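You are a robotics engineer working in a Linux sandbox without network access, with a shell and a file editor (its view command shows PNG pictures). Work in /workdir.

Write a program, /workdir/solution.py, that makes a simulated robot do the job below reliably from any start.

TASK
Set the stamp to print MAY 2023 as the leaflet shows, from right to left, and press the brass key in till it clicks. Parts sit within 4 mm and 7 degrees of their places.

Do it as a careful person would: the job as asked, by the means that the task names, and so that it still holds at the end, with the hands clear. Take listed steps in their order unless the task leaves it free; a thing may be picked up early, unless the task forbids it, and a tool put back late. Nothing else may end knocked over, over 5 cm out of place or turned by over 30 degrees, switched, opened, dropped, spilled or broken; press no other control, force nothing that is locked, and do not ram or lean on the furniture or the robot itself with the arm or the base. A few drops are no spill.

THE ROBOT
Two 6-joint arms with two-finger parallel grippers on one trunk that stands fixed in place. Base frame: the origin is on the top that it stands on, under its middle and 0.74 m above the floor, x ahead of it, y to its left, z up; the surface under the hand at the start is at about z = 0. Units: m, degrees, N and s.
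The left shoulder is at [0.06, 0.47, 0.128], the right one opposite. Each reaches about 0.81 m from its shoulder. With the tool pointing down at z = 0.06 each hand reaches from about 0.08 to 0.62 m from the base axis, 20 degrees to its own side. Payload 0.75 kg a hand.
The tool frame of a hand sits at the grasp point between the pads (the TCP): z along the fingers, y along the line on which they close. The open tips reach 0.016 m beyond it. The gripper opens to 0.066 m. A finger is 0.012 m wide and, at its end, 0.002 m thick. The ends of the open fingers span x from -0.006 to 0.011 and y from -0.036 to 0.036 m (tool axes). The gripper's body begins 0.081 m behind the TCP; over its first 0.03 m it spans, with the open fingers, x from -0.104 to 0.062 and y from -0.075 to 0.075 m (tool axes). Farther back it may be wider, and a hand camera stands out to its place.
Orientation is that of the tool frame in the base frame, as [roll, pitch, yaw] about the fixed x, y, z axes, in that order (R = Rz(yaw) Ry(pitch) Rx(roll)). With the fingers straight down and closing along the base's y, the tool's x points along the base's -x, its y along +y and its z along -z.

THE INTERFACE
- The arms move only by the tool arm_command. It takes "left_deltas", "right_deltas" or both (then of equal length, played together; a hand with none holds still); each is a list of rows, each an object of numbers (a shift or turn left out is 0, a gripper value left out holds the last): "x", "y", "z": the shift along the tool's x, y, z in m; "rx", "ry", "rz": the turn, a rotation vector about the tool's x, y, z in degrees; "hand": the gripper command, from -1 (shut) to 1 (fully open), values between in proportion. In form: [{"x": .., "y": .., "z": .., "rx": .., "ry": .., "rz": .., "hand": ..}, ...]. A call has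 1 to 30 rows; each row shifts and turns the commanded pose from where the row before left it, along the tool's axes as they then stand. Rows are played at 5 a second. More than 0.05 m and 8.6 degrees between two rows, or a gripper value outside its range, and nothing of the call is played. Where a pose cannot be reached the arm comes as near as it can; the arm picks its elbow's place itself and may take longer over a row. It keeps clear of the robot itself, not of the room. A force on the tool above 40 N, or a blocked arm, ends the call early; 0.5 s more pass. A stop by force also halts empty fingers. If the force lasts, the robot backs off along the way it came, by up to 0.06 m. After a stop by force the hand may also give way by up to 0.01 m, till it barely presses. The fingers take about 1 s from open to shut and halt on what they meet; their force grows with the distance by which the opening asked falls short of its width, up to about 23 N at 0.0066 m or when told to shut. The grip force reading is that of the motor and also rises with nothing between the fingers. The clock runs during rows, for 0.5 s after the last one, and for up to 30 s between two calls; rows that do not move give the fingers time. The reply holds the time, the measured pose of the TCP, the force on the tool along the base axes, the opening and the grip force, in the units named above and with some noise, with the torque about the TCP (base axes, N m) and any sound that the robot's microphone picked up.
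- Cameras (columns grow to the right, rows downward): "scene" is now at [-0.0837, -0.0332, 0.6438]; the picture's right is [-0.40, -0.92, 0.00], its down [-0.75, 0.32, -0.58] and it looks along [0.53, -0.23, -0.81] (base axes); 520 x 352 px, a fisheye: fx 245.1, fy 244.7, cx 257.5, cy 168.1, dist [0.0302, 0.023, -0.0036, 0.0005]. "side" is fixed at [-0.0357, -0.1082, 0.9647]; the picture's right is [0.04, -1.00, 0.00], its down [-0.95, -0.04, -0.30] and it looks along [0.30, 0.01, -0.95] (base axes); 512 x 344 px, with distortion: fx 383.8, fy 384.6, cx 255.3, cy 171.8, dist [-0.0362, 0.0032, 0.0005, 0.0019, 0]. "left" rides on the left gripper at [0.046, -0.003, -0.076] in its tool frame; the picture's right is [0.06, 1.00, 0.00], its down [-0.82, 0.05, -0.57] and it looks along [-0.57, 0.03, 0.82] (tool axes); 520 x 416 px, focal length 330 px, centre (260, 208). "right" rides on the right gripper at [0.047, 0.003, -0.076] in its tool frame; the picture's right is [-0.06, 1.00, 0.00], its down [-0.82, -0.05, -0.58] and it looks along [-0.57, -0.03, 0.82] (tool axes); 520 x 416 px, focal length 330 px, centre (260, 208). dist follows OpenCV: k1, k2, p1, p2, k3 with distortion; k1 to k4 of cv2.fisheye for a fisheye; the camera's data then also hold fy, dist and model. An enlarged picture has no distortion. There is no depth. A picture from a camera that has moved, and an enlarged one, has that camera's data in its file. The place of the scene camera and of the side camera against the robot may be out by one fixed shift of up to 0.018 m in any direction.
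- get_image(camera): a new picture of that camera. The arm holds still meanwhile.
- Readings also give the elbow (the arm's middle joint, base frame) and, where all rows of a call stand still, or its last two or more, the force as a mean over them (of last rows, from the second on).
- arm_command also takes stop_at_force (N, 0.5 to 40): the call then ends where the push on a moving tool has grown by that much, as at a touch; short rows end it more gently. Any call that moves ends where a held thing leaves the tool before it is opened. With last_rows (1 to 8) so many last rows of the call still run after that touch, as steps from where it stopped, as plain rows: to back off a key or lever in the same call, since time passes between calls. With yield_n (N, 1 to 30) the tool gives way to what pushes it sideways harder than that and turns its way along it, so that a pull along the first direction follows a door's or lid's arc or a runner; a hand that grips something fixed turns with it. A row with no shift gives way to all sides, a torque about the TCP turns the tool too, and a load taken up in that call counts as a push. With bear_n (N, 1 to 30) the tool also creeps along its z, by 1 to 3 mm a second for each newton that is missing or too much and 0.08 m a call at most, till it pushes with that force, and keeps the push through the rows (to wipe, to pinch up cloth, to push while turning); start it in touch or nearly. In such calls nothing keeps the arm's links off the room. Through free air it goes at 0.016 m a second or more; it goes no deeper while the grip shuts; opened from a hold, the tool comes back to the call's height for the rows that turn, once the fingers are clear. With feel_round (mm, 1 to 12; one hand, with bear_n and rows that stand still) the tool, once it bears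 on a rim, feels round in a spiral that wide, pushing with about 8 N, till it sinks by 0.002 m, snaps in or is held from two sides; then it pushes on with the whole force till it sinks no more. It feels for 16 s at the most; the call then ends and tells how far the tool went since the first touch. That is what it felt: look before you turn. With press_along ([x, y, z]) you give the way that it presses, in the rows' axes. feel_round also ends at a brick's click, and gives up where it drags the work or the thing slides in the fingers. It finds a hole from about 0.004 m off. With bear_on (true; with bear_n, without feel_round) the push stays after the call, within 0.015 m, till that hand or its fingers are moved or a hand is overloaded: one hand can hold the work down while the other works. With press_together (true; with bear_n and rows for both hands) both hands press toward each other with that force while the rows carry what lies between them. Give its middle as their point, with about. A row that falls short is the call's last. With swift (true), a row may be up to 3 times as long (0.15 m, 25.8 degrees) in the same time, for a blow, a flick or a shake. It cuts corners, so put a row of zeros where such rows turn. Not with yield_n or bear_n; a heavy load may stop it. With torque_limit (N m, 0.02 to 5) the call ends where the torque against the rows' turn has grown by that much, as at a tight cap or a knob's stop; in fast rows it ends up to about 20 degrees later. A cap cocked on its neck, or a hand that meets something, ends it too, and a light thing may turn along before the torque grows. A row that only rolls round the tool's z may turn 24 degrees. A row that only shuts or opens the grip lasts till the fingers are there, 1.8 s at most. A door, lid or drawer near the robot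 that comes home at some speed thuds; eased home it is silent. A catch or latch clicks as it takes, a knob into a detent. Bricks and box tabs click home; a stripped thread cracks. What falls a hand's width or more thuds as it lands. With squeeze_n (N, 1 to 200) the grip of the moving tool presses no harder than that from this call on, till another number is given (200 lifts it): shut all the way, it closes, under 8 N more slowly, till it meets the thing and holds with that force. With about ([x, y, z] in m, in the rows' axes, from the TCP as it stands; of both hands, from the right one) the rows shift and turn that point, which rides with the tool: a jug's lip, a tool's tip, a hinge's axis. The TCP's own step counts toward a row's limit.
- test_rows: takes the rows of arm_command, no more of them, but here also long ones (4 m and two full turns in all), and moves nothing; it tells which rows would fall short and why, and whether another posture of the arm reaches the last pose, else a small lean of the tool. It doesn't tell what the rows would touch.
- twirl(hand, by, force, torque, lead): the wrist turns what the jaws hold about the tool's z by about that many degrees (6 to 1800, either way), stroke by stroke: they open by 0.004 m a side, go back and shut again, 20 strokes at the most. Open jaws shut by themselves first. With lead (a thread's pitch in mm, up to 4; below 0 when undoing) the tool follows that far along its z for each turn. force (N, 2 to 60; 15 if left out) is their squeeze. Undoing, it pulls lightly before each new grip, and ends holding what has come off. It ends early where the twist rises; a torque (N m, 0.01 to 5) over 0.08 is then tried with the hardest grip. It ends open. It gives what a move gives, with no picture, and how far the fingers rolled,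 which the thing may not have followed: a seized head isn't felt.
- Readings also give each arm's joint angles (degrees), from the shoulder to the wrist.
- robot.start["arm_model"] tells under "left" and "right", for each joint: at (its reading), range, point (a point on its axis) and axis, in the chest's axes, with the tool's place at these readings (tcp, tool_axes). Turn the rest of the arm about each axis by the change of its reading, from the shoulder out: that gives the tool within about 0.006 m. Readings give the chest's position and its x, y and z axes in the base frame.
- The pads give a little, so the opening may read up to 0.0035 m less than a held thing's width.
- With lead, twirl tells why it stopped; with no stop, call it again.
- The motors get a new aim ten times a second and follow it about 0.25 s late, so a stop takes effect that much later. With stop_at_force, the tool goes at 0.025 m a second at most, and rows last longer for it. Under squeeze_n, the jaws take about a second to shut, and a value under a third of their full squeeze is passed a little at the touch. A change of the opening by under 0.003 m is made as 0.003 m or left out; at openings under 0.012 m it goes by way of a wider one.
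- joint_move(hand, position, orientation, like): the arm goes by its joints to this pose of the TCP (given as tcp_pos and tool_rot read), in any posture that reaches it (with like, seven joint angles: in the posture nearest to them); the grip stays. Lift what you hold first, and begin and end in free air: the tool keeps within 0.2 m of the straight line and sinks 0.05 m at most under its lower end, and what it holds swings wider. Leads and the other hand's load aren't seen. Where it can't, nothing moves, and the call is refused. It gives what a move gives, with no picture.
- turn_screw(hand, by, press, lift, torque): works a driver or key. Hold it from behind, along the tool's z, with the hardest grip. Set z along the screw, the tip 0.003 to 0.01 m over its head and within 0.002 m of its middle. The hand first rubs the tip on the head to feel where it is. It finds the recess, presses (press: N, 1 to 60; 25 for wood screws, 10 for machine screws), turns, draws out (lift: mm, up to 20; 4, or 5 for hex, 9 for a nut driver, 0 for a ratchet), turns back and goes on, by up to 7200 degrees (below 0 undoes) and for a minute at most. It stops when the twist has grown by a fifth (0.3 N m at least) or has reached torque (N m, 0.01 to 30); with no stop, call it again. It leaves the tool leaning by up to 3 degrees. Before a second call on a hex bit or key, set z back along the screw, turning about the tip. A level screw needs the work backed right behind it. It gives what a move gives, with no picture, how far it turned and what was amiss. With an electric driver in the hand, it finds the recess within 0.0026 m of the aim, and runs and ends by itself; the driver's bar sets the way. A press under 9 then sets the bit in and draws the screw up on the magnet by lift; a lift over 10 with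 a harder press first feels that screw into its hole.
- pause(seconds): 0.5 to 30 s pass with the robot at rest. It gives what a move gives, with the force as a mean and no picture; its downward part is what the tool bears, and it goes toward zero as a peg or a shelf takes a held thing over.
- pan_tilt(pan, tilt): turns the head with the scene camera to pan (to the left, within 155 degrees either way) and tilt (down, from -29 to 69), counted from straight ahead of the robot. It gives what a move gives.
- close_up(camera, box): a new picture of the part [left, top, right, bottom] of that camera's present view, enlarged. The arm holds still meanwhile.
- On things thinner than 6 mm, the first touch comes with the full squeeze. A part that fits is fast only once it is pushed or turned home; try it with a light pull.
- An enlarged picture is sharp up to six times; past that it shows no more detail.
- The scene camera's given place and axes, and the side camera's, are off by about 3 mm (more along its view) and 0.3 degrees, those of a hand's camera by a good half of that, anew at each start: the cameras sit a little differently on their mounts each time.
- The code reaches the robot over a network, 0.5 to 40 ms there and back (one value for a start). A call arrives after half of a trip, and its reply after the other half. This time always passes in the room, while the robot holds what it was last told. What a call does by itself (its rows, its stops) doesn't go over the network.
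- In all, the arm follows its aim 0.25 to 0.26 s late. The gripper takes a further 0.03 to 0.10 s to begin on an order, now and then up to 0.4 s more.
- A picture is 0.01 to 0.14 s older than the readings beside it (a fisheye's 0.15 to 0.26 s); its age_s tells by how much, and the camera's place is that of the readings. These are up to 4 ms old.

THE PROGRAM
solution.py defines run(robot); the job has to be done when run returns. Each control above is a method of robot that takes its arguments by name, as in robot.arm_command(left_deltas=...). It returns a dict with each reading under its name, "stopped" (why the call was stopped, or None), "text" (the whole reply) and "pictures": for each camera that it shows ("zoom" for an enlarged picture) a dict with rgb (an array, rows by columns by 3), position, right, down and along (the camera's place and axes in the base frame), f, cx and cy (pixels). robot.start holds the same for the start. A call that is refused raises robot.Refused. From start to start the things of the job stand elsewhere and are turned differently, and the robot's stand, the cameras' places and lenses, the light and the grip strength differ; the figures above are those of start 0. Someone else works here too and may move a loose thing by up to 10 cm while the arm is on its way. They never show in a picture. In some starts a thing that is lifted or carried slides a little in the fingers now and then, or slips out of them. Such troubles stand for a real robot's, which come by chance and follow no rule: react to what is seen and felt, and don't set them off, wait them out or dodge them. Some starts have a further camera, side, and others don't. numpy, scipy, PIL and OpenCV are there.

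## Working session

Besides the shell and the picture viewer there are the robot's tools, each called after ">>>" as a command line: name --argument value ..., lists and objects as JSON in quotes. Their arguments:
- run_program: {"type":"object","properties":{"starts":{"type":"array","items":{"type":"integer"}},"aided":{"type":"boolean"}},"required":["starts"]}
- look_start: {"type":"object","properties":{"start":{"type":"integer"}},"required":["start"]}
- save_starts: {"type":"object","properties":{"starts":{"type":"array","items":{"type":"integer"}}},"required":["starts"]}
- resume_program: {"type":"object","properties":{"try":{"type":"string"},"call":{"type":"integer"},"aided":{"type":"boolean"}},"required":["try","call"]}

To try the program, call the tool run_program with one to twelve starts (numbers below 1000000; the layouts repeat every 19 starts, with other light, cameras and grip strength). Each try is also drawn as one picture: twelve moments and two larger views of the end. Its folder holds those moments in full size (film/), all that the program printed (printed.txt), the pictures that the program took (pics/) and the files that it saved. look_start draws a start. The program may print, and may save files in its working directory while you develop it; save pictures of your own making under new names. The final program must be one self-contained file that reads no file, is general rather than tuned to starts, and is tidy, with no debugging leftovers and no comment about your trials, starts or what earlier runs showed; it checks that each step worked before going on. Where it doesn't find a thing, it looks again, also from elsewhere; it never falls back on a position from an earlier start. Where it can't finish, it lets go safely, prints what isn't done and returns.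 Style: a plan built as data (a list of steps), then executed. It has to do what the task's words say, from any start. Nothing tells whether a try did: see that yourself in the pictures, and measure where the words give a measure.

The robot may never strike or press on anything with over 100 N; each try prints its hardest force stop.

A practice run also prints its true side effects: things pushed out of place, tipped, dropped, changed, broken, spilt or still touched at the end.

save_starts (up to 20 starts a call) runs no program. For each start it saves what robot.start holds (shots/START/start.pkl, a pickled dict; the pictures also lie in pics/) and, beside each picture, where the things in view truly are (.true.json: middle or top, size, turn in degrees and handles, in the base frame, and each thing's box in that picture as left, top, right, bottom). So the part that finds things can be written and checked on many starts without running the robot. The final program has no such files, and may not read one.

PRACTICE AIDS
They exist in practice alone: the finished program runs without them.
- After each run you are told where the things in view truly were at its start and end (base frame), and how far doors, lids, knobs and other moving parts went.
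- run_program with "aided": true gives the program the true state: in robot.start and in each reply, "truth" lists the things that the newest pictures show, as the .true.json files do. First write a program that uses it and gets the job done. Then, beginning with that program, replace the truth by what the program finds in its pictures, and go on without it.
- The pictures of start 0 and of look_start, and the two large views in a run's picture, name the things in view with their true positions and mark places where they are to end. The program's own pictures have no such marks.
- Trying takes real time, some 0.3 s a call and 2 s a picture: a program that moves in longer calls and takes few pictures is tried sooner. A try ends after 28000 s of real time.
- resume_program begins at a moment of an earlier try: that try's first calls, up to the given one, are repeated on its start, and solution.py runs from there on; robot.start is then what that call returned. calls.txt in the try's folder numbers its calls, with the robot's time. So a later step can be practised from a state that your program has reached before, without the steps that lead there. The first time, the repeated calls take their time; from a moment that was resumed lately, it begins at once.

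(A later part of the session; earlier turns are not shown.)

View /workdir/pics/a.png

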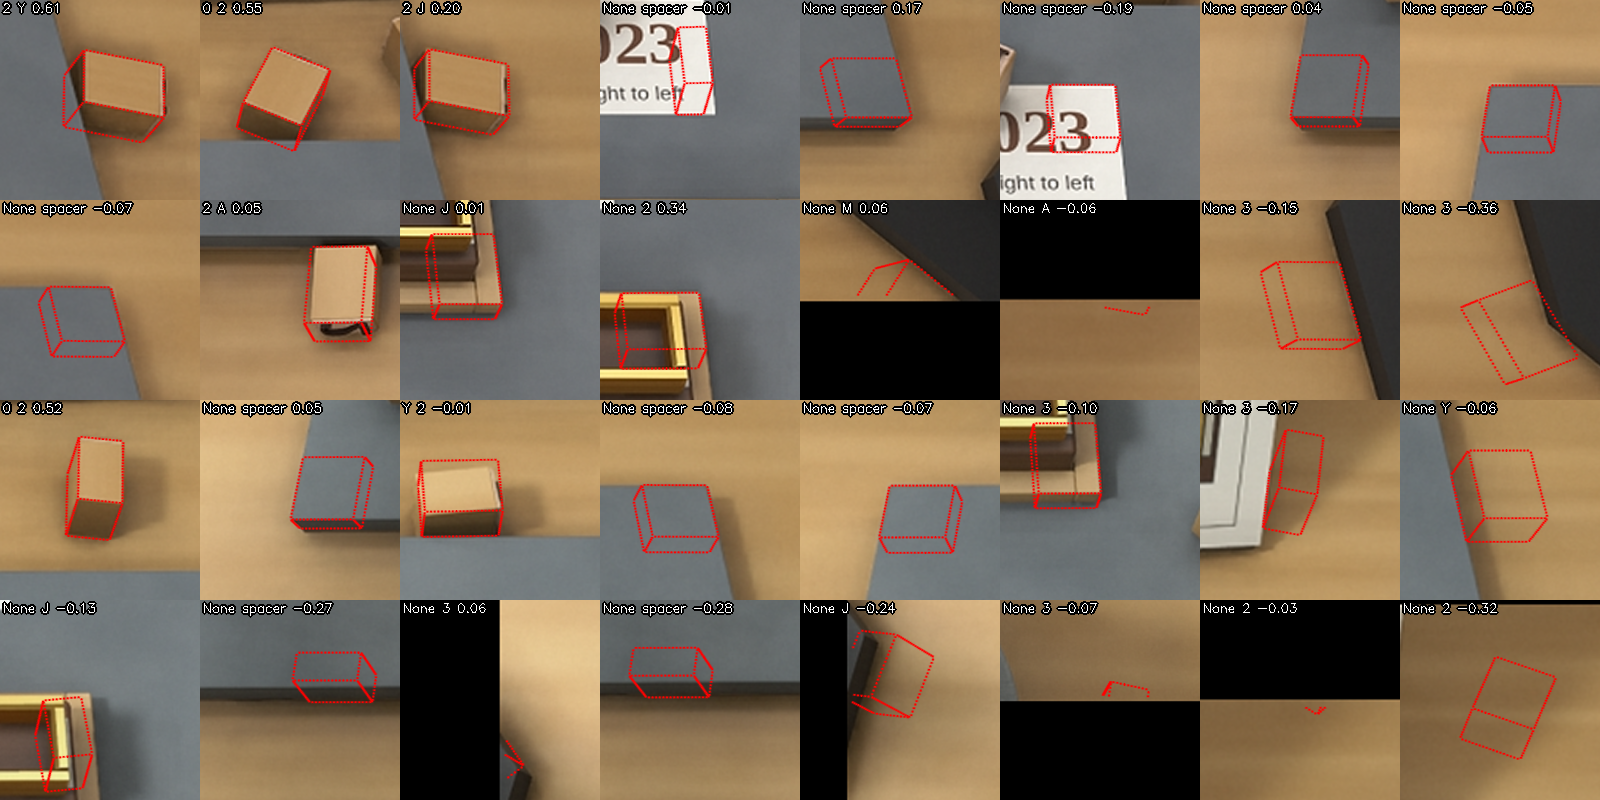

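```bash
cd /workdir; ls; ls dev; wc -l dev/p*.py
```

```text
dev
mont.py
pics
runs
shots
solution.py
start0
truth.txt
ba.py
ba2.py
c1.pkl
c1.py
c2.py
c3.py
e1.py
e2.py
e3.py
e4.py
e5.py
e6.py
edge0.py
g1.pkl
g1.py
g2.py
kin.py
lib.py
p0_head.py
p1_geometry.py
p2_view.py
p3_bench.py
p4_parts.py
t1.py
util.py
v1.py
v2.py
v3.py
v4.py
v5.pkl
v5.py
v6.py
v7.py
    9 dev/p0_head.py
   99 dev/p1_geometry.py
  160 dev/p2_view.py
  106 dev/p3_bench.py
  273 dev/p4_parts.py
  647 total
```

```bash
cd /workdir/dev; cat p0_head.py p1_geometry.py p2_view.py
```

```text
"""Sets the month stamp to MAY 2023, from right to left, and locks it with the brass key."""
import copy
import itertools
from collections import namedtuple

import cv2
import numpy as np
from numpy.lib.stride_tricks import sliding_window_view
from scipy.spatial.transform import Rotation
# ---------------------------------------------------------------- geometry

MM = 0.001
DEG = np.pi / 180
X, Y, Z = np.eye(3)
inverse = np.linalg.inv


def pose(place=(0, 0, 0), axes=None):
    T = np.eye(4)
    T[:3, 3] = place
    if axes is not None:
        T[:3, :3] = axes
    return T


def turn(vector):
    return cv2.Rodrigues(np.array(vector, float))[0]


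def turn_vector(R):
    return Rotation.from_matrix(R).as_rotvec()


def spin(axis, angles):
    """Poses turned about the x, y or z axis (0, 1 or 2), one for each angle."""
    T = np.tile(np.eye(4), np.shape(angles) + (1, 1))
    i, j = (axis + 1) % 3, (axis + 2) % 3
    T[..., i, i] = T[..., j, j] = np.cos(angles)
    T[..., j, i], T[..., i, j] = np.sin(angles), -np.sin(angles)
    return T


def carry(T, points):
    """Points of the frame T (or of each of many) in the outer frame."""
    turned = np.asarray(points) @ np.swapaxes(T[..., :3, :3], -1, -2)
    return turned + (T[:3, 3] if T.ndim == 2 else T[..., None, :3, 3])


def shifted(T, by):
    return pose(by) @ T


def nudged(T, twist):
    """T shifted, and turned about its own origin, along the outer axes."""
    return pose(T[:3, 3] + twist[:3], turn(twist[3:]) @ T[:3, :3])


def twist_between(A, B):
    """The twist that nudges A to B."""
    return np.r_[B[:3, 3] - A[:3, 3], turn_vector(B[:3, :3] @ A[:3, :3].T)]


def unit(v):
    return v / np.maximum(np.linalg.norm(v, axis=-1, keepdims=True), 1e-12)


def lever(offset):
    """Takes a twist about one point to the same twist about a point at this offset."""
    A = np.eye(6)
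    A[:3, 3:] = np.cross(np.eye(3), offset).T
    return A


def spread(mm, degrees):
    """Covariance of a twist from its standard deviations."""
    return np.diag(np.r_[np.ones(3) * mm * MM, np.ones(3) * degrees * DEG] ** 2)


class Box:
    def __init__(self, T, size):
        self.T, self.half = T, np.array(size, float) / 2

    def moved(self, T):
        return Box(T @ self.T, 2 * self.half)

    def distance(self, points):
        """Signed distance of points from the box."""
        d = np.abs(carry(inverse(self.T), points)) - self.half
        return np.linalg.norm(np.maximum(d, 0), axis=-1) + np.minimum(d.max(-1), 0)

    def hides(self, eye, points, grow=-0.4 * MM):
        """Which points lie behind or in the box, seen from the eye."""
        back = inverse(self.T)
        origin = carry(back, eye)
        rays = carry(back, points) - origin
        rays[np.abs(rays) < 1e-9] = 1e-9
        a, b = (-self.half - grow - origin) / rays, (self.half + grow - origin) / rays
        enter, leave = np.minimum(a, b).max(-1), np.maximum(a, b).min(-1)
        return (enter < leave) & (enter < 1) & (leave > 0)

    def corners(self):
        return carry(self.T, np.array(list(itertools.product((-1, 1), repeat=3))) * self.half)


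def slab(x, y, z, T=np.eye(4)):
    """The box that spans these ranges (in mm) of the frame T."""
    span = np.array([x, y, z], float) * MM
    return Box(T @ pose(span.mean(1)), np.abs(span[:, 1] - span[:, 0]))


# ---------------------------------------------------------------- pictures and edge fitting

ANY, WARMER, BRIGHTER = 0, 1, 2     # what lies on an edge's inner side, if that is known
Edges = namedtuple("Edges", "points along kind")
Fit = namedtuple("Fit", "T information support")


def edges_of(segments, step):
    """Samples segments (start, end, kind); the inner side is on the left, seen from outside."""
    points, along, kind = [], [], []
    for a, b, k in segments:
        n = max(2, round(np.linalg.norm(b - a) / step))
        points.append(a + ((np.arange(n) + 0.7) / (n + 0.4))[:, None] * (b - a))
        along.append(np.tile(unit(b - a), (n, 1)))
        kind.append(np.full(n, k))
    return Edges(np.vstack(points), np.vstack(along), np.concatenate(kind))


def only(edges, keep):
    return Edges(*(a[keep] for a in edges))


class View:
    """A picture without distortion, and the pose T of its camera."""

    def __init__(self, picture, T=None):
        self.rgb = np.asarray(picture["rgb"])
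        self.f = picture["f"]
        self.centre = np.array([picture["cx"], picture["cy"]]) - 0.5
        self.size = np.array(self.rgb.shape[1::-1])
        self.T = camera_pose(picture) if T is None else T
        self.log = np.log(cv2.GaussianBlur(self.rgb.astype(np.float32), (0, 0), 0.9) + 25)
        self.blind = np.zeros(self.rgb.shape[:2], np.uint8)

    @property
    def eye(self):
        return self.T[:3, 3]

    def around(self, point, radius, step):
        """The part of the picture round a point, at this many metres per pixel."""
        patch = copy.copy(self)
        zoom = self.depth(point) / self.f / step
        patch.size = np.full(2, 2 * round(radius / step) + 1)
        corner = self.project(point) * zoom - patch.size // 2
        patch.f, patch.centre = self.f * zoom, self.centre * zoom - corner

        def cut(image, **border):
            return cv2.warpAffine(image, np.c_[np.eye(2) * zoom, -corner], patch.size, **border)
        patch.log = cut(cv2.GaussianBlur(self.log, (0, 0), 0.5 / zoom), borderMode=cv2.BORDER_REPLICATE)
        patch.blind = cut(self.blind, borderValue=1)
        return patch

    def depth(self, points):
        return (np.asarray(points) - self.eye) @ self.T[:3, 2]

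    def project(self, points):
        c = (np.asarray(points) - self.eye) @ self.T[:3, :3]
        return c[..., :2] / np.maximum(c[..., 2:], 1e-3) * self.f + self.centre

    def on_level(self, pixels, z):
        """Where the rays of these pixels meet the height z."""
        c = (np.asarray(pixels, float) - self.centre) / self.f
        rays = c @ self.T[:3, :2].T + self.T[:3, 2]
        return self.eye + rays * ((z - self.eye[2]) / np.minimum(rays[..., 2:], -1e-3))

    def shows(self, pixels, border=3):
        inside = ((pixels >= border) & (pixels < self.size - 1 - border)).all(-1)
        at = np.clip(np.round(pixels), 0, self.size - 1).astype(int)
        return inside & (self.blind[at[..., 1], at[..., 0]] == 0)

    def sample(self, pixels, image=None):
        grid = np.asarray(pixels, np.float32)
        image = self.log if image is None else image
        flat = grid.reshape(-1, grid.shape[-2], 2)
        values = cv2.remap(image, flat, None, cv2.INTER_LINEAR, borderMode=cv2.BORDER_REPLICATE)
        return values.reshape(grid.shape[:-1] + image.shape[2:])

    def trace(self, T, edges, screens=()):
        """The edges of a thing at T that show: the edges, their places, pixels and inward normals."""
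        points = carry(T, edges.points)
        pixels = self.project(points)
        keep = self.shows(pixels) & (self.depth(points) > 0.02)
        for box in screens:
            keep[keep] = ~box.hides(self.eye, points[keep])
        edges, points, pixels = only(edges, keep), points[keep], pixels[keep]
        d = unit(self.project(points + 1e-4 * edges.along @ T[:3, :3].T) - pixels)
        return edges, points, pixels, np.stack([d[:, 1], -d[:, 0]], 1)

    def contrast(self, pixels, normals, kind, offsets):
        """Edge strength across each normal, at these offsets from its pixel."""
        at = pixels[:, None] + offsets[:, None] * normals[:, None]
        step = self.sample(at + normals[:, None]) - self.sample(at - normals[:, None])
        choices = [np.linalg.norm(step, axis=-1) / 1.7, step[..., 0] - step[..., 2], step.mean(-1)]
        return np.maximum(np.choose(kind[:, None], choices), 0)

    def nearest_edges(self, pixels, normals, kind, reach):
        """Offset and strength of the best edge along each normal; near ones are favoured."""
        step = max(0.5, reach / 20)
        offsets = np.arange(-reach - step, reach + 1.5 * step, step)
        g = self.contrast(pixels, normals, kind, offsets)
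        a, b, c = g[:, :-2], g[:, 1:-1], g[:, 2:]
        merit = np.where((b >= a) & (b > c), np.sqrt(b), 0) * np.exp(-(offsets[1:-1] / reach) ** 2)
        at = np.arange(len(g)), merit.argmax(1)
        a, b, c = a[at], b[at], c[at]
        offset = offsets[1:-1][at[1]] + 0.5 * step * np.clip((a - c) / np.minimum(a - 2 * b + c, -1e-6), -1, 1)
        return offset, np.where(merit[at] > 0, b, 0)


def camera_pose(picture):
    axes = np.array([picture["right"], picture["down"], picture["along"]]).T
    return pose(picture["position"], Rotation.from_matrix(axes).as_matrix())


def align(views, T, model, covariance, reaches, faint=0.04):
    """Moves a thing from the pose T until its edges lie on those in the pictures.

    model(view, T) gives its edges and what may hide them; covariance is that of T, as a twist.
    """
    start, prior = T, np.linalg.inv(covariance)
    information, support = np.zeros((6, 6)), 0.0
    for reach in reaches:
        rows, misses, weights = [], [], []
        for view in views:
            edges, points, pixels, normals = view.trace(T, *model(view, T))
            if len(points) == 0:
                continue
            offset, strength = view.nearest_edges(pixels, normals, edges.kind, reach)
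            slant = ((pixels - view.centre) * normals).sum(1) / view.f
            g = np.c_[normals, -slant] @ view.T[:3, :3].T * (view.f / view.depth(points))[:, None]
            rows.append(np.c_[g, np.cross(points - T[:3, 3], g)])
            misses.append(offset)
            weights.append(np.clip(strength / faint - 0.5, 0, 1))
        if not rows:
            break
        J, miss, weight = np.vstack(rows), np.concatenate(misses), np.concatenate(weights)
        scale, twist = max(0.6, reach / 4), np.zeros(6)
        for width in (3 * scale, 2 * scale, scale, scale, scale):
            w = weight / (1 + ((miss - J @ twist) / width) ** 2) ** 2 / (2 * scale) ** 2
            information = (J.T * w) @ J
            twist = np.linalg.solve(information + prior, (J.T * w) @ miss - prior @ twist_between(start, T))
        support = np.mean(weight * (np.abs(miss - J @ twist) < 2 * scale))
        T = nudged(T, twist)
    return Fit(T, information, support)


def best_shift(view, T, model, reach):
    """The shift in the picture, up to reach pixels, at which a thing's edges match best."""
    edges, _, pixels, normals = view.trace(T, *model(view, T))
    if len(pixels) == 0:
        return np.zeros(2)
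    offsets = np.arange(-1.5 * reach, 1.5 * reach + 1)
    g = np.minimum(view.contrast(pixels, normals, edges.kind, offsets), 0.2)
    g = cv2.GaussianBlur(g, (0, 1), max(1.0, reach / 15))
    steps = np.linspace(-reach, reach, 41)
    shifts = np.stack(np.meshgrid(steps, steps), -1).reshape(-1, 2)
    at = np.round(normals @ shifts.T - offsets[0]).astype(int)
    score = np.take_along_axis(g, at, 1).sum(0) * (1 - 0.1 * (shifts ** 2).sum(1) / reach ** 2)
    return shifts[score.argmax()]
```

```bash
cd /workdir/dev; cat p3_bench.py p4_parts.py
```

```text
# ---------------------------------------------------------------- the slate and the holder
# The bench frame has its origin on the table under the holder's middle, x away from the robot, y to the left.

SLATE = slab((-80, 140), (-270, 270), (0, 14))
LABEL = slab((62.5, 108), (-60.4, 60.4), (14, 14.2))
CRADLE = slab((-27.6, 27.6), (-83.7, 83.7), (14, 21.8))
SLATE_TOP, FLOOR, RAIL_TOP = 14 * MM, 38 * MM, 45 * MM
CHANNEL_END = 66.95 * MM
LEAFLET_LEAN = 27 * DEG
HOLDER = [slab((-19, 19), (-75, 75), (14, 37.5)),
          *(slab((s * 11, s * 14.7), (-71.4, 71.4), (37, 45)) for s in (1, -1)),
          *(slab((-12, 12), (s * 68, s * 71.4), (37, 45)) for s in (1, -1))]


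def rim(box, side, kind):
    """The segments round a box's top (side 1) or foot (side -1)."""
    corners = carry(box.T, np.array([[-1, -1, side], [1, -1, side], [1, 1, side], [-1, 1, side]]) * box.half)
    return [(corners[i], corners[(i + 1) % 4], kind) for i in range(4)]


def outline(box, eye):
    """The segments round a flat box as the eye sees it."""
    return [foot if np.cross(top[1] - top[0], eye - top[0])[2] < 0 else top
            for top, foot in zip(rim(box, 1, WARMER), rim(box, -1, WARMER))]


def slate_segments(eye):
    return [(b, a, kind) for a, b, kind in outline(SLATE, eye)] + rim(LABEL, 1, BRIGHTER) + outline(CRADLE, eye)


def rail_segments():
    return rim(slab((-14.7, 14.7), (-71.4, 71.4), (44, 45)), 1, ANY) + rim(slab((-11.3, 11.3), (-68.4, 68.4), (44, 45)), 1, ANY)


def bench_model(screens=(), rails=False):
    def model(view, T):
        segments = slate_segments(carry(inverse(T), view.eye)) + (rail_segments() if rails else [])
        return edges_of(segments, 4 * MM), [box.moved(T) for box in HOLDER + list(screens)]
    return model


def level_of(place):
    """Height of what a loose thing lies on at this place."""
    return np.where((np.abs(place[..., :2] - SLATE.T[:2, 3]) < SLATE.half[:2]).all(-1), SLATE_TOP, 0.0)


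def grid(xs, ys, z):
    return np.stack(np.broadcast_arrays(xs[:, None], ys[None], z), -1)


def find_slate(view):
    """The rough pose of the bench frame, from the grey patch on the wooden table."""
    step = 4 * MM
    xs, ys = np.arange(-0.1, 0.7, step), np.arange(-0.7, 0.7, step)
    colour = view.sample(view.project(grid(xs, ys, SLATE_TOP)))
    grey = np.clip((0.25 - colour[..., 0] + colour[..., 2]) / 0.15, -1, 1)
    span = np.arange(-80, 81) * step
    best = []
    for yaw in np.arange(-30, 31, 2) * DEG:
        d = SLATE.distance(carry(spin(2, -yaw), grid(span, span, 0)) + SLATE.T[:3, 3])
        pattern = ((d < 0) * 1.0 - 3 * ((d > 0) & (d < 0.025))).astype(np.float32)
        _, score, _, (j, i) = cv2.minMaxLoc(cv2.filter2D(grey, -1, pattern))
        best.append((score, xs[i], ys[j], yaw))
    _, x, y, yaw = max(best)
    return pose([x, y, 0]) @ spin(2, yaw) @ pose(-SLATE.T[:3, 3] * [1, 1, 0])


def slate_tint(view):
    """The colour of the slate in a picture, less its brightness, or None where too little of it shows."""
    points = grid(np.arange(-70, 135, 8) * MM, np.arange(-260, 265, 8) * MM, SLATE_TOP)
    pixels = view.project(points)
    clear = view.shows(pixels) & (CRADLE.distance(points) > 0.03) & (LABEL.distance(points) > 0.005)
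    if clear.sum() < 150:
        return None
    colours = view.sample(pixels)[clear]
    return np.median(colours - colours.mean(1, keepdims=True), 0)


def find_leaflet(view):
    """The leaning leaflet as a box, from the line along which its white foot meets the table; or None."""
    xs, ys = np.arange(0.135, 0.4, 2 * MM), np.arange(-0.45, 0.45, 4 * MM)
    colour = view.sample(view.project(grid(xs, ys, 0.0)))
    slate = np.median(view.sample(view.project(grid(xs - 0.2, ys[50:-50], SLATE_TOP))).mean(-1))
    white = (colour[..., 0] - colour[..., 2] < 0.28) & (colour.mean(-1) > slate + 0.15)
    white = cv2.morphologyEx(np.uint8(white), cv2.MORPH_OPEN, np.ones((2, 5)))
    x, y = xs[white.argmax(0)][white.any(0)], ys[white.any(0)]
    lines = [(np.abs(x - k * y - at) < 3 * MM, k, at) for k in np.arange(-0.4, 0.4, 0.01) for at in xs]
    on, slope, at = max(lines, key=lambda line: line[0].sum() * (0.6 - line[2]))
    if on.sum() < 40:
        return None
    ends = np.percentile(y[on], [3, 97])
    foot = pose([at + slope * ends.mean(), ends.mean(), 0]) @ spin(2, -np.arctan(slope))
    half = (np.ptp(ends) / 2 + 0.025) / MM
    return slab((-2, 300), (-half, half), (-20, 330), foot @ spin(1, LEAFLET_LEAN))


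def robot_boxes(base):
    """The camera mast and the feet of the arms, for a base frame at this pose."""
    boxes = [slab((-42, 42), (-40, 40), (0, 60), base), slab((-40, 28), (-28, 28), (0, 480), base)]
    for (x, y), radius, height in [((0, 0), 56, 20), *((foot, *step) for foot in ((0.06, 0.47), (0.06, -0.47))
                                                       for step in ((104, 25), (68, 170)))]:
        boxes += [slab((-radius, radius), (-0.42 * radius, 0.42 * radius), (0, height),
                       base @ pose([x, y, 0]) @ spin(2, yaw)) for yaw in np.arange(4) * np.pi / 4]
    return boxes


# ---------------------------------------------------------------- telling the parts apart
# A part's frame is at its middle: x toward the top of its character, z out of the printing face.

DEPTH, BLOCK_HEIGHT, PLAIN_HEIGHT, RELIEF = 20 * MM, 24.8 * MM, 21 * MM, 1.2 * MM
WIDTHS = {"M": 21, "A": 18, "Y": 16, "2": 14, "0": 14, "3": 12, "J": 12, "N": 20, "U": 18, "4": 16,
          "spacer": 9, "key": 14}
PLAIN = ("spacer", "key")
ROW = ("M", "A", "Y", "spacer", "2", "0", "2", "3", "key")
SIZES = {name: np.array([DEPTH, width * MM, PLAIN_HEIGHT if name in PLAIN else BLOCK_HEIGHT])
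         for name, width in WIDTHS.items()}
SQUARE_TURNS = np.round(Rotation.create_group("O").as_matrix())
CORNERS = np.array(list(itertools.product((-1, 1), repeat=3)))
BOX_EDGES = np.array([(a, b) for a, b in itertools.combinations(CORNERS, 2) if np.sum(a != b) == 1])

# The raised characters as the blocks show them (mirrored), one cell to a millimetre.
TYPEFACE = {
    "MAY203": """
    ..+++++.......+####.. .......++++....... .+++++..+++++++. .....++++++... ......++++.... .....+++++..
    ..#####.......####+.. .......####....... ..###...+#####+. ...+########.. ...+######+... ...#######..
    ...####+.....+####... .......####+...... ...##....####... ..+###+...##.. ..+###..###+.. ..+##+...#..
    ...#####.....#####... ......+#####...... ...+#....###+... ..####....+#.. ..###+..####.. ..###....#+.
    ...#####+....#####... ......###+##...... ....#+..####.... ..###+........ .+###+..+###+. ..###.......
    ...#####+...+#####... ......###+.#+..... ....##..###+.... ..####........ .####+..+####. ..###+......
    ...###++#...###+##... .....+###..##..... .....#+####..... ..+###........ .####...+####. ..+###+.....
    ...###+.#+.+###.+#... .....###+..+#+.... .....#####+..... ...###+....... .####+..+####. ...#####....
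    ...###..+#.###+.+#... ....+####..+#+.... ......####...... ....###....... .####+..+####. ..+###++....
    ...###..+#####..+#... ....+#########.... ......####...... .....+##...... .####...+####. ..###.......
    ...###...####+..+#... ....####++++##+... ......###+...... ......+##..... .####+..+####. .+##+.......
    ...###...+###+..+#... ...+###+.....#+... ......###+...... .......+##+... .+###+..+###+. .###+.....+.
    ...###....###...+#... ...####......##... ......###+...... ........+##+.. ..####..+###.. .+###....+#.
    ...###....##+...+#... ...####......+#+.. ......####...... .+##########.. ..+###..###... ..###+...##.
    ..+####+..+#...+###.. ..#####+....+###.. ....++####+..... .+##########+. ...+######.... ..+#######+.
    .+#####+...+...++++.. ..++++++....++++.. ....+++++++..... ..++++++++++.. .....+++...... ....+++++...
    """,
    "JNU4": """
    .+######.... ..#+++#+.....+++++.. .+++++...+####+++. ...+##+.........
    .+#####+.... ..+###+.....+#####.. .+####....+#####+. ...+###+........
    ...###+..... ....#+.....+####+... ...#+......+###... ...+####........
    ...###+..... ....#.....+#####+... ...#+......+###... ...+#####.......
    ...###+..... ....#.....######+... ...#+......+###... ...+#####+......
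    ...###+..... ....#....####++#+... ...#+......+###... ...+###++#+.....
    ...###+..... ....#...####+.+#.... ...#+......+###... ...+###+.+#.....
    ...###+..... ....#..+###+...#.... ...#+......+###... ...+###+..+#....
    ...###+..... ....#++###+....#.... ...#+......+###... ...+###+...#+...
    ...###+..... ....######.....#.... ...#+......+###... ...+###+...+#+..
    ...###+..... ....#####......#.... ...#+......+###... ..############..
    ...###+..... ....####+......#.... ...#+......+###... ..############+.
    ...###+..++. ....###+.......#.... ...+#.....+####... ..+###########..
    ...+###..#+. ....##+.......+#+... ....##+..+####+... ...+###+........
    ....######+. ....##.......+###+.. .....########+.... ...+###+........
    .....++#++.. ....+........++++#.. ......+++#++...... ....+#+.........
    """,
}
GLYPHS = {name: np.pad(np.float32([[".+#".index(cell) / 2 for cell in row] for row in art.split()[i::len(names)]]),
                       ((2, 2), (0, 0)))
          for names, art in TYPEFACE.items() for i, name in enumerate(names)}

# Every box that a part at rest presents, and the parts and square turns that give it.
SHAPES = {}
for _name, _R in itertools.product(SIZES, SQUARE_TURNS):
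    SHAPES.setdefault(tuple(np.abs(_R) @ SIZES[_name]), []).append((_name, _R))


Face = namedtuple("Face", "normal area roughness colour")


class Part:
    def __init__(self, name, T, score=0.0):
        self.name, self.T, self.score = name, T, score
        self.size = SIZES[name]

    @property
    def place(self):
        return self.T[:3, 3]

    @property
    def box(self):
        return Box(self.T, self.size)


def facing(size, eye):
    """Which edges of a box show from an eye given in the box's frame."""
    middles = BOX_EDGES.mean(1)
    return ((middles != 0) & (middles * eye[..., None, :] > size / 2)).any(-1)


def box_model(size, screens=()):
    def model(view, T):
        shown = BOX_EDGES[facing(size, carry(inverse(T), view.eye))] * size / 2
        return edges_of([(a, b, ANY) for a, b in shown], 1.2 * MM), screens
    return model


def edge_maps(view, count):
    """For count directions, how much each pixel looks like a sharp edge that runs that way."""
    sharp = view.log - cv2.GaussianBlur(view.log, (0, 0), 3)
    dx, dy = (cv2.Sobel(sharp, -1, *order, scale=1 / 8) for order in ((1, 0), (0, 1)))
    maps = []
    for angle in np.arange(count) * np.pi / count:
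        across = np.linalg.norm(dy * np.cos(angle) - dx * np.sin(angle), axis=-1)
        along = np.linalg.norm(dx * np.cos(angle) + dy * np.sin(angle), axis=-1)
        strength = np.maximum(across - 1.5 * along, 0)
        maps.append(np.where(view.blind, 0, strength / (strength + 0.015) - 0.3))
    return np.array(maps, np.float32)


def rough_boxes(view, point, reach):
    """For each shape, its best pose within reach of a point: (score, shape, pose), the best first."""
    step, count = 0.7 * MM, 16
    patch = view.around(point, reach + 28 * MM, step)
    span = round(reach / step)
    shifts = np.stack(np.meshgrid(*[np.arange(-span, span + 1)] * 2), -1)
    windows = sliding_window_view(edge_maps(patch, count), shifts.shape[:2], (1, 2))
    middle = patch.project(point)
    found = []
    for shape, level in itertools.product(SHAPES, (0.0, SLATE_TOP)):
        size = np.array(shape)
        places = patch.on_level(middle + shifts, level + size[2] / 2)
        gap = SLATE.distance(places * [1, 1, 0] + [0, 0, SLATE_TOP - 1 * MM])
        allowed = gap < 1 * MM if level else gap > size[:2].min() / 2 - 2 * MM
        if not allowed.any():
            continue
        poses = pose(places[span, span]) @ spin(2, np.arange(-45, 45, 6) * DEG)
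        ends = patch.project(carry(poses, BOX_EDGES.reshape(-1, 3) * size / 2)).reshape(-1, 12, 2, 2)
        shown = facing(size, (inverse(poses) @ np.r_[patch.eye, 1])[:, :3])
        run = ends[:, :, 1] - ends[:, :, 0]
        way = np.round(np.arctan2(run[..., 1], run[..., 0]) / np.pi * count).astype(int) % count
        at = ends[:, :, :1] + np.linspace(0.1, 0.9, 5)[:, None] * run[:, :, None] - span
        at = np.clip(np.round(at), 0, np.array(windows.shape[2:0:-1]) - 1).astype(int)
        weight = shown * np.linalg.norm(run, axis=-1) * step / 5
        score = np.einsum("ye,yesij->yij", weight.astype(np.float32), windows[way[..., None], at[..., 1], at[..., 0]])
        yaw, i, j = np.unravel_index(np.where(allowed, score, -1).argmax(), score.shape)
        found.append((score[yaw, i, j], shape, pose(places[i, j], poses[yaw, :3, :3])))
    return sorted(found, key=lambda f: -f[0])


def edge_score(view, T, size, screens):
    """How well a box's edges lie on edges of the picture; a perfect match of 0.1 m of edge counts 1."""
    edges, points, pixels, normals = view.trace(T, *box_model(size, screens)(view, T))
    if len(points) < 10:
        return -1.0
    scale = view.f / view.depth(T[:3, 3])
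    width = max(0.3 * MM * scale, 0.7)
    offset, strength = view.nearest_edges(pixels, normals, edges.kind, 2 * width)
    match = strength / (strength + 0.04) * np.exp(-0.5 * (offset / width) ** 2)
    length = np.linalg.norm(view.project(points + 1.2 * MM * edges.along @ T[:3, :3].T) - pixels, axis=1) / scale
    return np.sum(length * (match - 0.3)) / 0.07


def fit_resting(view, T, size, screens, play):
    """The pose of a box that lies flat, from a pose T that is good to about play mm."""
    reaches = np.maximum(np.array([min(play + 0.5, 1.6), 0.9, 0.6]) * MM * view.f / view.depth(T[:3, 3]), 1.5)
    doubt = spread([play, play, 0.15], [0.2, 0.2, 2 + 2 * play])
    return align([view], T, box_model(size, screens), doubt, reaches).T


def glyph_poses(view, point, reach):
    """For each character, the pose of the standing block within reach of a point that matches it best."""
    span = np.arange(1, -1.001, -1 / round(reach / MM + 10)) * round(reach / MM + 10) * MM
    best = {}
    for level, yaw in itertools.product((0.0, SLATE_TOP), np.arange(0, 360, 6) * DEG):
        z = level + BLOCK_HEIGHT + RELIEF
        frame = pose(view.on_level(view.project(point), z)) @ spin(2, yaw)
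        places = carry(frame, grid(span, span, 0))
        ink = -view.sample(view.project(places)).mean(-1)
        for name, glyph in GLYPHS.items():
            match = cv2.matchTemplate(ink, glyph[1:-1, 1:-1], cv2.TM_CCOEFF_NORMED)
            _, score, _, (j, i) = cv2.minMaxLoc(match)
            place = (places[i, j] + places[i + 17, j + glyph.shape[1] - 3]) / 2
            if level_of(place) == level and score > best.get((name, level), (0.5,))[0]:
                best[name, level] = score, name, pose(place - (RELIEF + BLOCK_HEIGHT / 2) * Z, frame[:3, :3])
    return sorted(best.values(), key=lambda b: -b[0])


def faces_of(view, T, size, screens):
    """The faces of a box that show: normal, area as seen (1 for 20 mm square), roughness and colour."""
    eye = carry(inverse(T), view.eye)
    for axis, side in itertools.product(range(3), (-1, 1)):
        normal = side * np.eye(3)[axis]
        slant = normal @ unit(eye - normal * size / 2)
        if slant < 0.12:
            continue
        spans = [[side * s / 2] if k == axis else np.arange(1.5 * MM - s / 2, s / 2 - 1.4 * MM, MM)
                 for k, s in enumerate(size)]
        points = carry(T, np.stack(np.meshgrid(*spans, indexing="ij"), -1).squeeze())
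        pixels = view.project(points)
        seen = view.shows(pixels) & ~np.any([box.hides(view.eye, points) for box in screens], 0)
        if seen.mean() > 0.2:
            colour = view.sample(pixels)
            detail = np.linalg.norm(colour - cv2.GaussianBlur(colour, (0, 0), 2.5), axis=-1)[seen]
            area = slant * seen.mean() * size.prod() / size[axis] / DEPTH ** 2
            yield Face(normal, area, np.mean(detail / (detail + 0.1)), np.median(colour[seen], 0))


def glyph_match(view, name, T):
    """Correlation of a block's printing face with its character."""
    glyph = cv2.resize(GLYPHS[name][1:-1, 1:-1], None, fx=2, fy=2)
    xs, ys = ((n + 1 - 2 * np.arange(n + 2)) * 0.25 * MM for n in glyph.shape)
    ink = -view.sample(view.project(carry(T, grid(xs, ys, BLOCK_HEIGHT / 2 + 0.7 * RELIEF)))).mean(-1)
    return cv2.matchTemplate(ink, glyph, cv2.TM_CCOEFF_NORMED).max()


def colour_doubt(name, faces):
    """How badly the colours of the plain faces suit brass, steel or wood."""
    doubts = []
    for face in faces:
        red, green, blue = face.colour
        yellow, warm = 2 * green - red - blue, red - blue
        if name == "key":
            doubts.append((0.22 - yellow) / 0.08)
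        elif name == "spacer":
            doubts.append((warm - 0.22) / 0.15)
        else:
            doubts.append(max((yellow - 0.18) / 0.08, (0.3 - warm) / 0.15))
    return np.average(np.clip(doubts + [0], 0, 1), weights=[face.area for face in faces] + [0.01])


def readings(view, T, shape, screens):
    """The parts that a box of this shape at T may be, each with a score."""
    size = np.array(shape)
    edges, faces = edge_score(view, T, size, screens), list(faces_of(view, T, size, screens))
    for name, R in SHAPES[shape]:
        part = Part(name, T @ pose(axes=R), edges)
        plain = [face for face in faces if name in PLAIN or face.normal @ R[:, 2] < 0.5]
        for face in faces:
            if any(face is other for other in plain):
                part.score -= 1.5 * face.area * max(face.roughness - 0.2, 0)
            else:
                inked = min(face.roughness - 0.5, 0)
                part.score += face.area * (2 * (glyph_match(view, name, part.T) - 0.6) + inked)
        part.score -= 0.6 * colour_doubt(name, plain)
        if name not in PLAIN and R[2, 2] < 0.5:
            part.score -= 0.15 * (R[2, 2] < -0.5) + 0.05 * (name not in ROW)
        yield part


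def identify(view, point, reach, screens):
    """What may lie within reach of a point, the likeliest first."""
    boxes = [(tuple(SIZES[name]), T, 0.4) for _, name, T in glyph_poses(view, point, reach)[:4]]
    rough = rough_boxes(view, point, reach)
    for names, count in (("key",), 4), (("spacer",), 4), (GLYPHS, 10):
        boxes += [(shape, T, 3) for _, shape, T in rough if SHAPES[shape][0][0] in names][:count]
    parts = []
    for shape, T, play in boxes:
        parts += readings(view, fit_resting(view, T, np.array(shape), screens, play), shape, screens)
    return sorted(parts, key=lambda part: -part.score)


def corner_spots(view, screens):
    """Points at the height of loose parts where sharp edges run two ways, with their strength."""
    pixels = np.stack(np.meshgrid(*(np.arange(n) for n in view.size)), -1)
    ground = view.on_level(pixels, SLATE_TOP)
    image = view.log.copy()
    on_label = LABEL.distance(ground) < 2 * MM
    image[on_label] = cv2.morphologyEx(image, cv2.MORPH_CLOSE, np.ones((9, 9)))[on_label]
    image -= cv2.GaussianBlur(image, (0, 0), 3)
    slope = np.stack([cv2.Sobel(image, -1, *order, scale=1 / 8) for order in ((1, 0), (0, 1))], -1)
    tensor = np.einsum("ijca,ijcb->ijab", slope, slope)
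    power = np.trace(tensor, axis1=2, axis2=3)
    tensor *= (power / (power + 0.012 ** 2) ** 2)[..., None, None]
    covered = np.zeros(power.shape, np.uint8)
    for box in screens:
        corners = box.corners()
        cv2.fillConvexPoly(covered, cv2.convexHull(np.int32(view.project(corners[view.depth(corners) > 0]))), 1)
    tensor[cv2.dilate(covered, np.ones((7, 7))) > 0] = 0
    width = 9 * MM * view.f / view.depth(ground[ground.shape[0] // 2, ground.shape[1] // 2])
    a, b, _, c = np.moveaxis(cv2.GaussianBlur(tensor.reshape(*power.shape, 4), (0, 0), width), -1, 0)
    strength = (a + c) / 2 - np.hypot((a - c) / 2, b)
    peaks = (strength == cv2.dilate(strength, np.ones((int(2 * width),) * 2))) & (strength > 0.012)
    places = view.on_level(pixels[peaks], level_of(ground[peaks])[:, None] + 12 * MM)
    return list(zip(strength[peaks], places))
```

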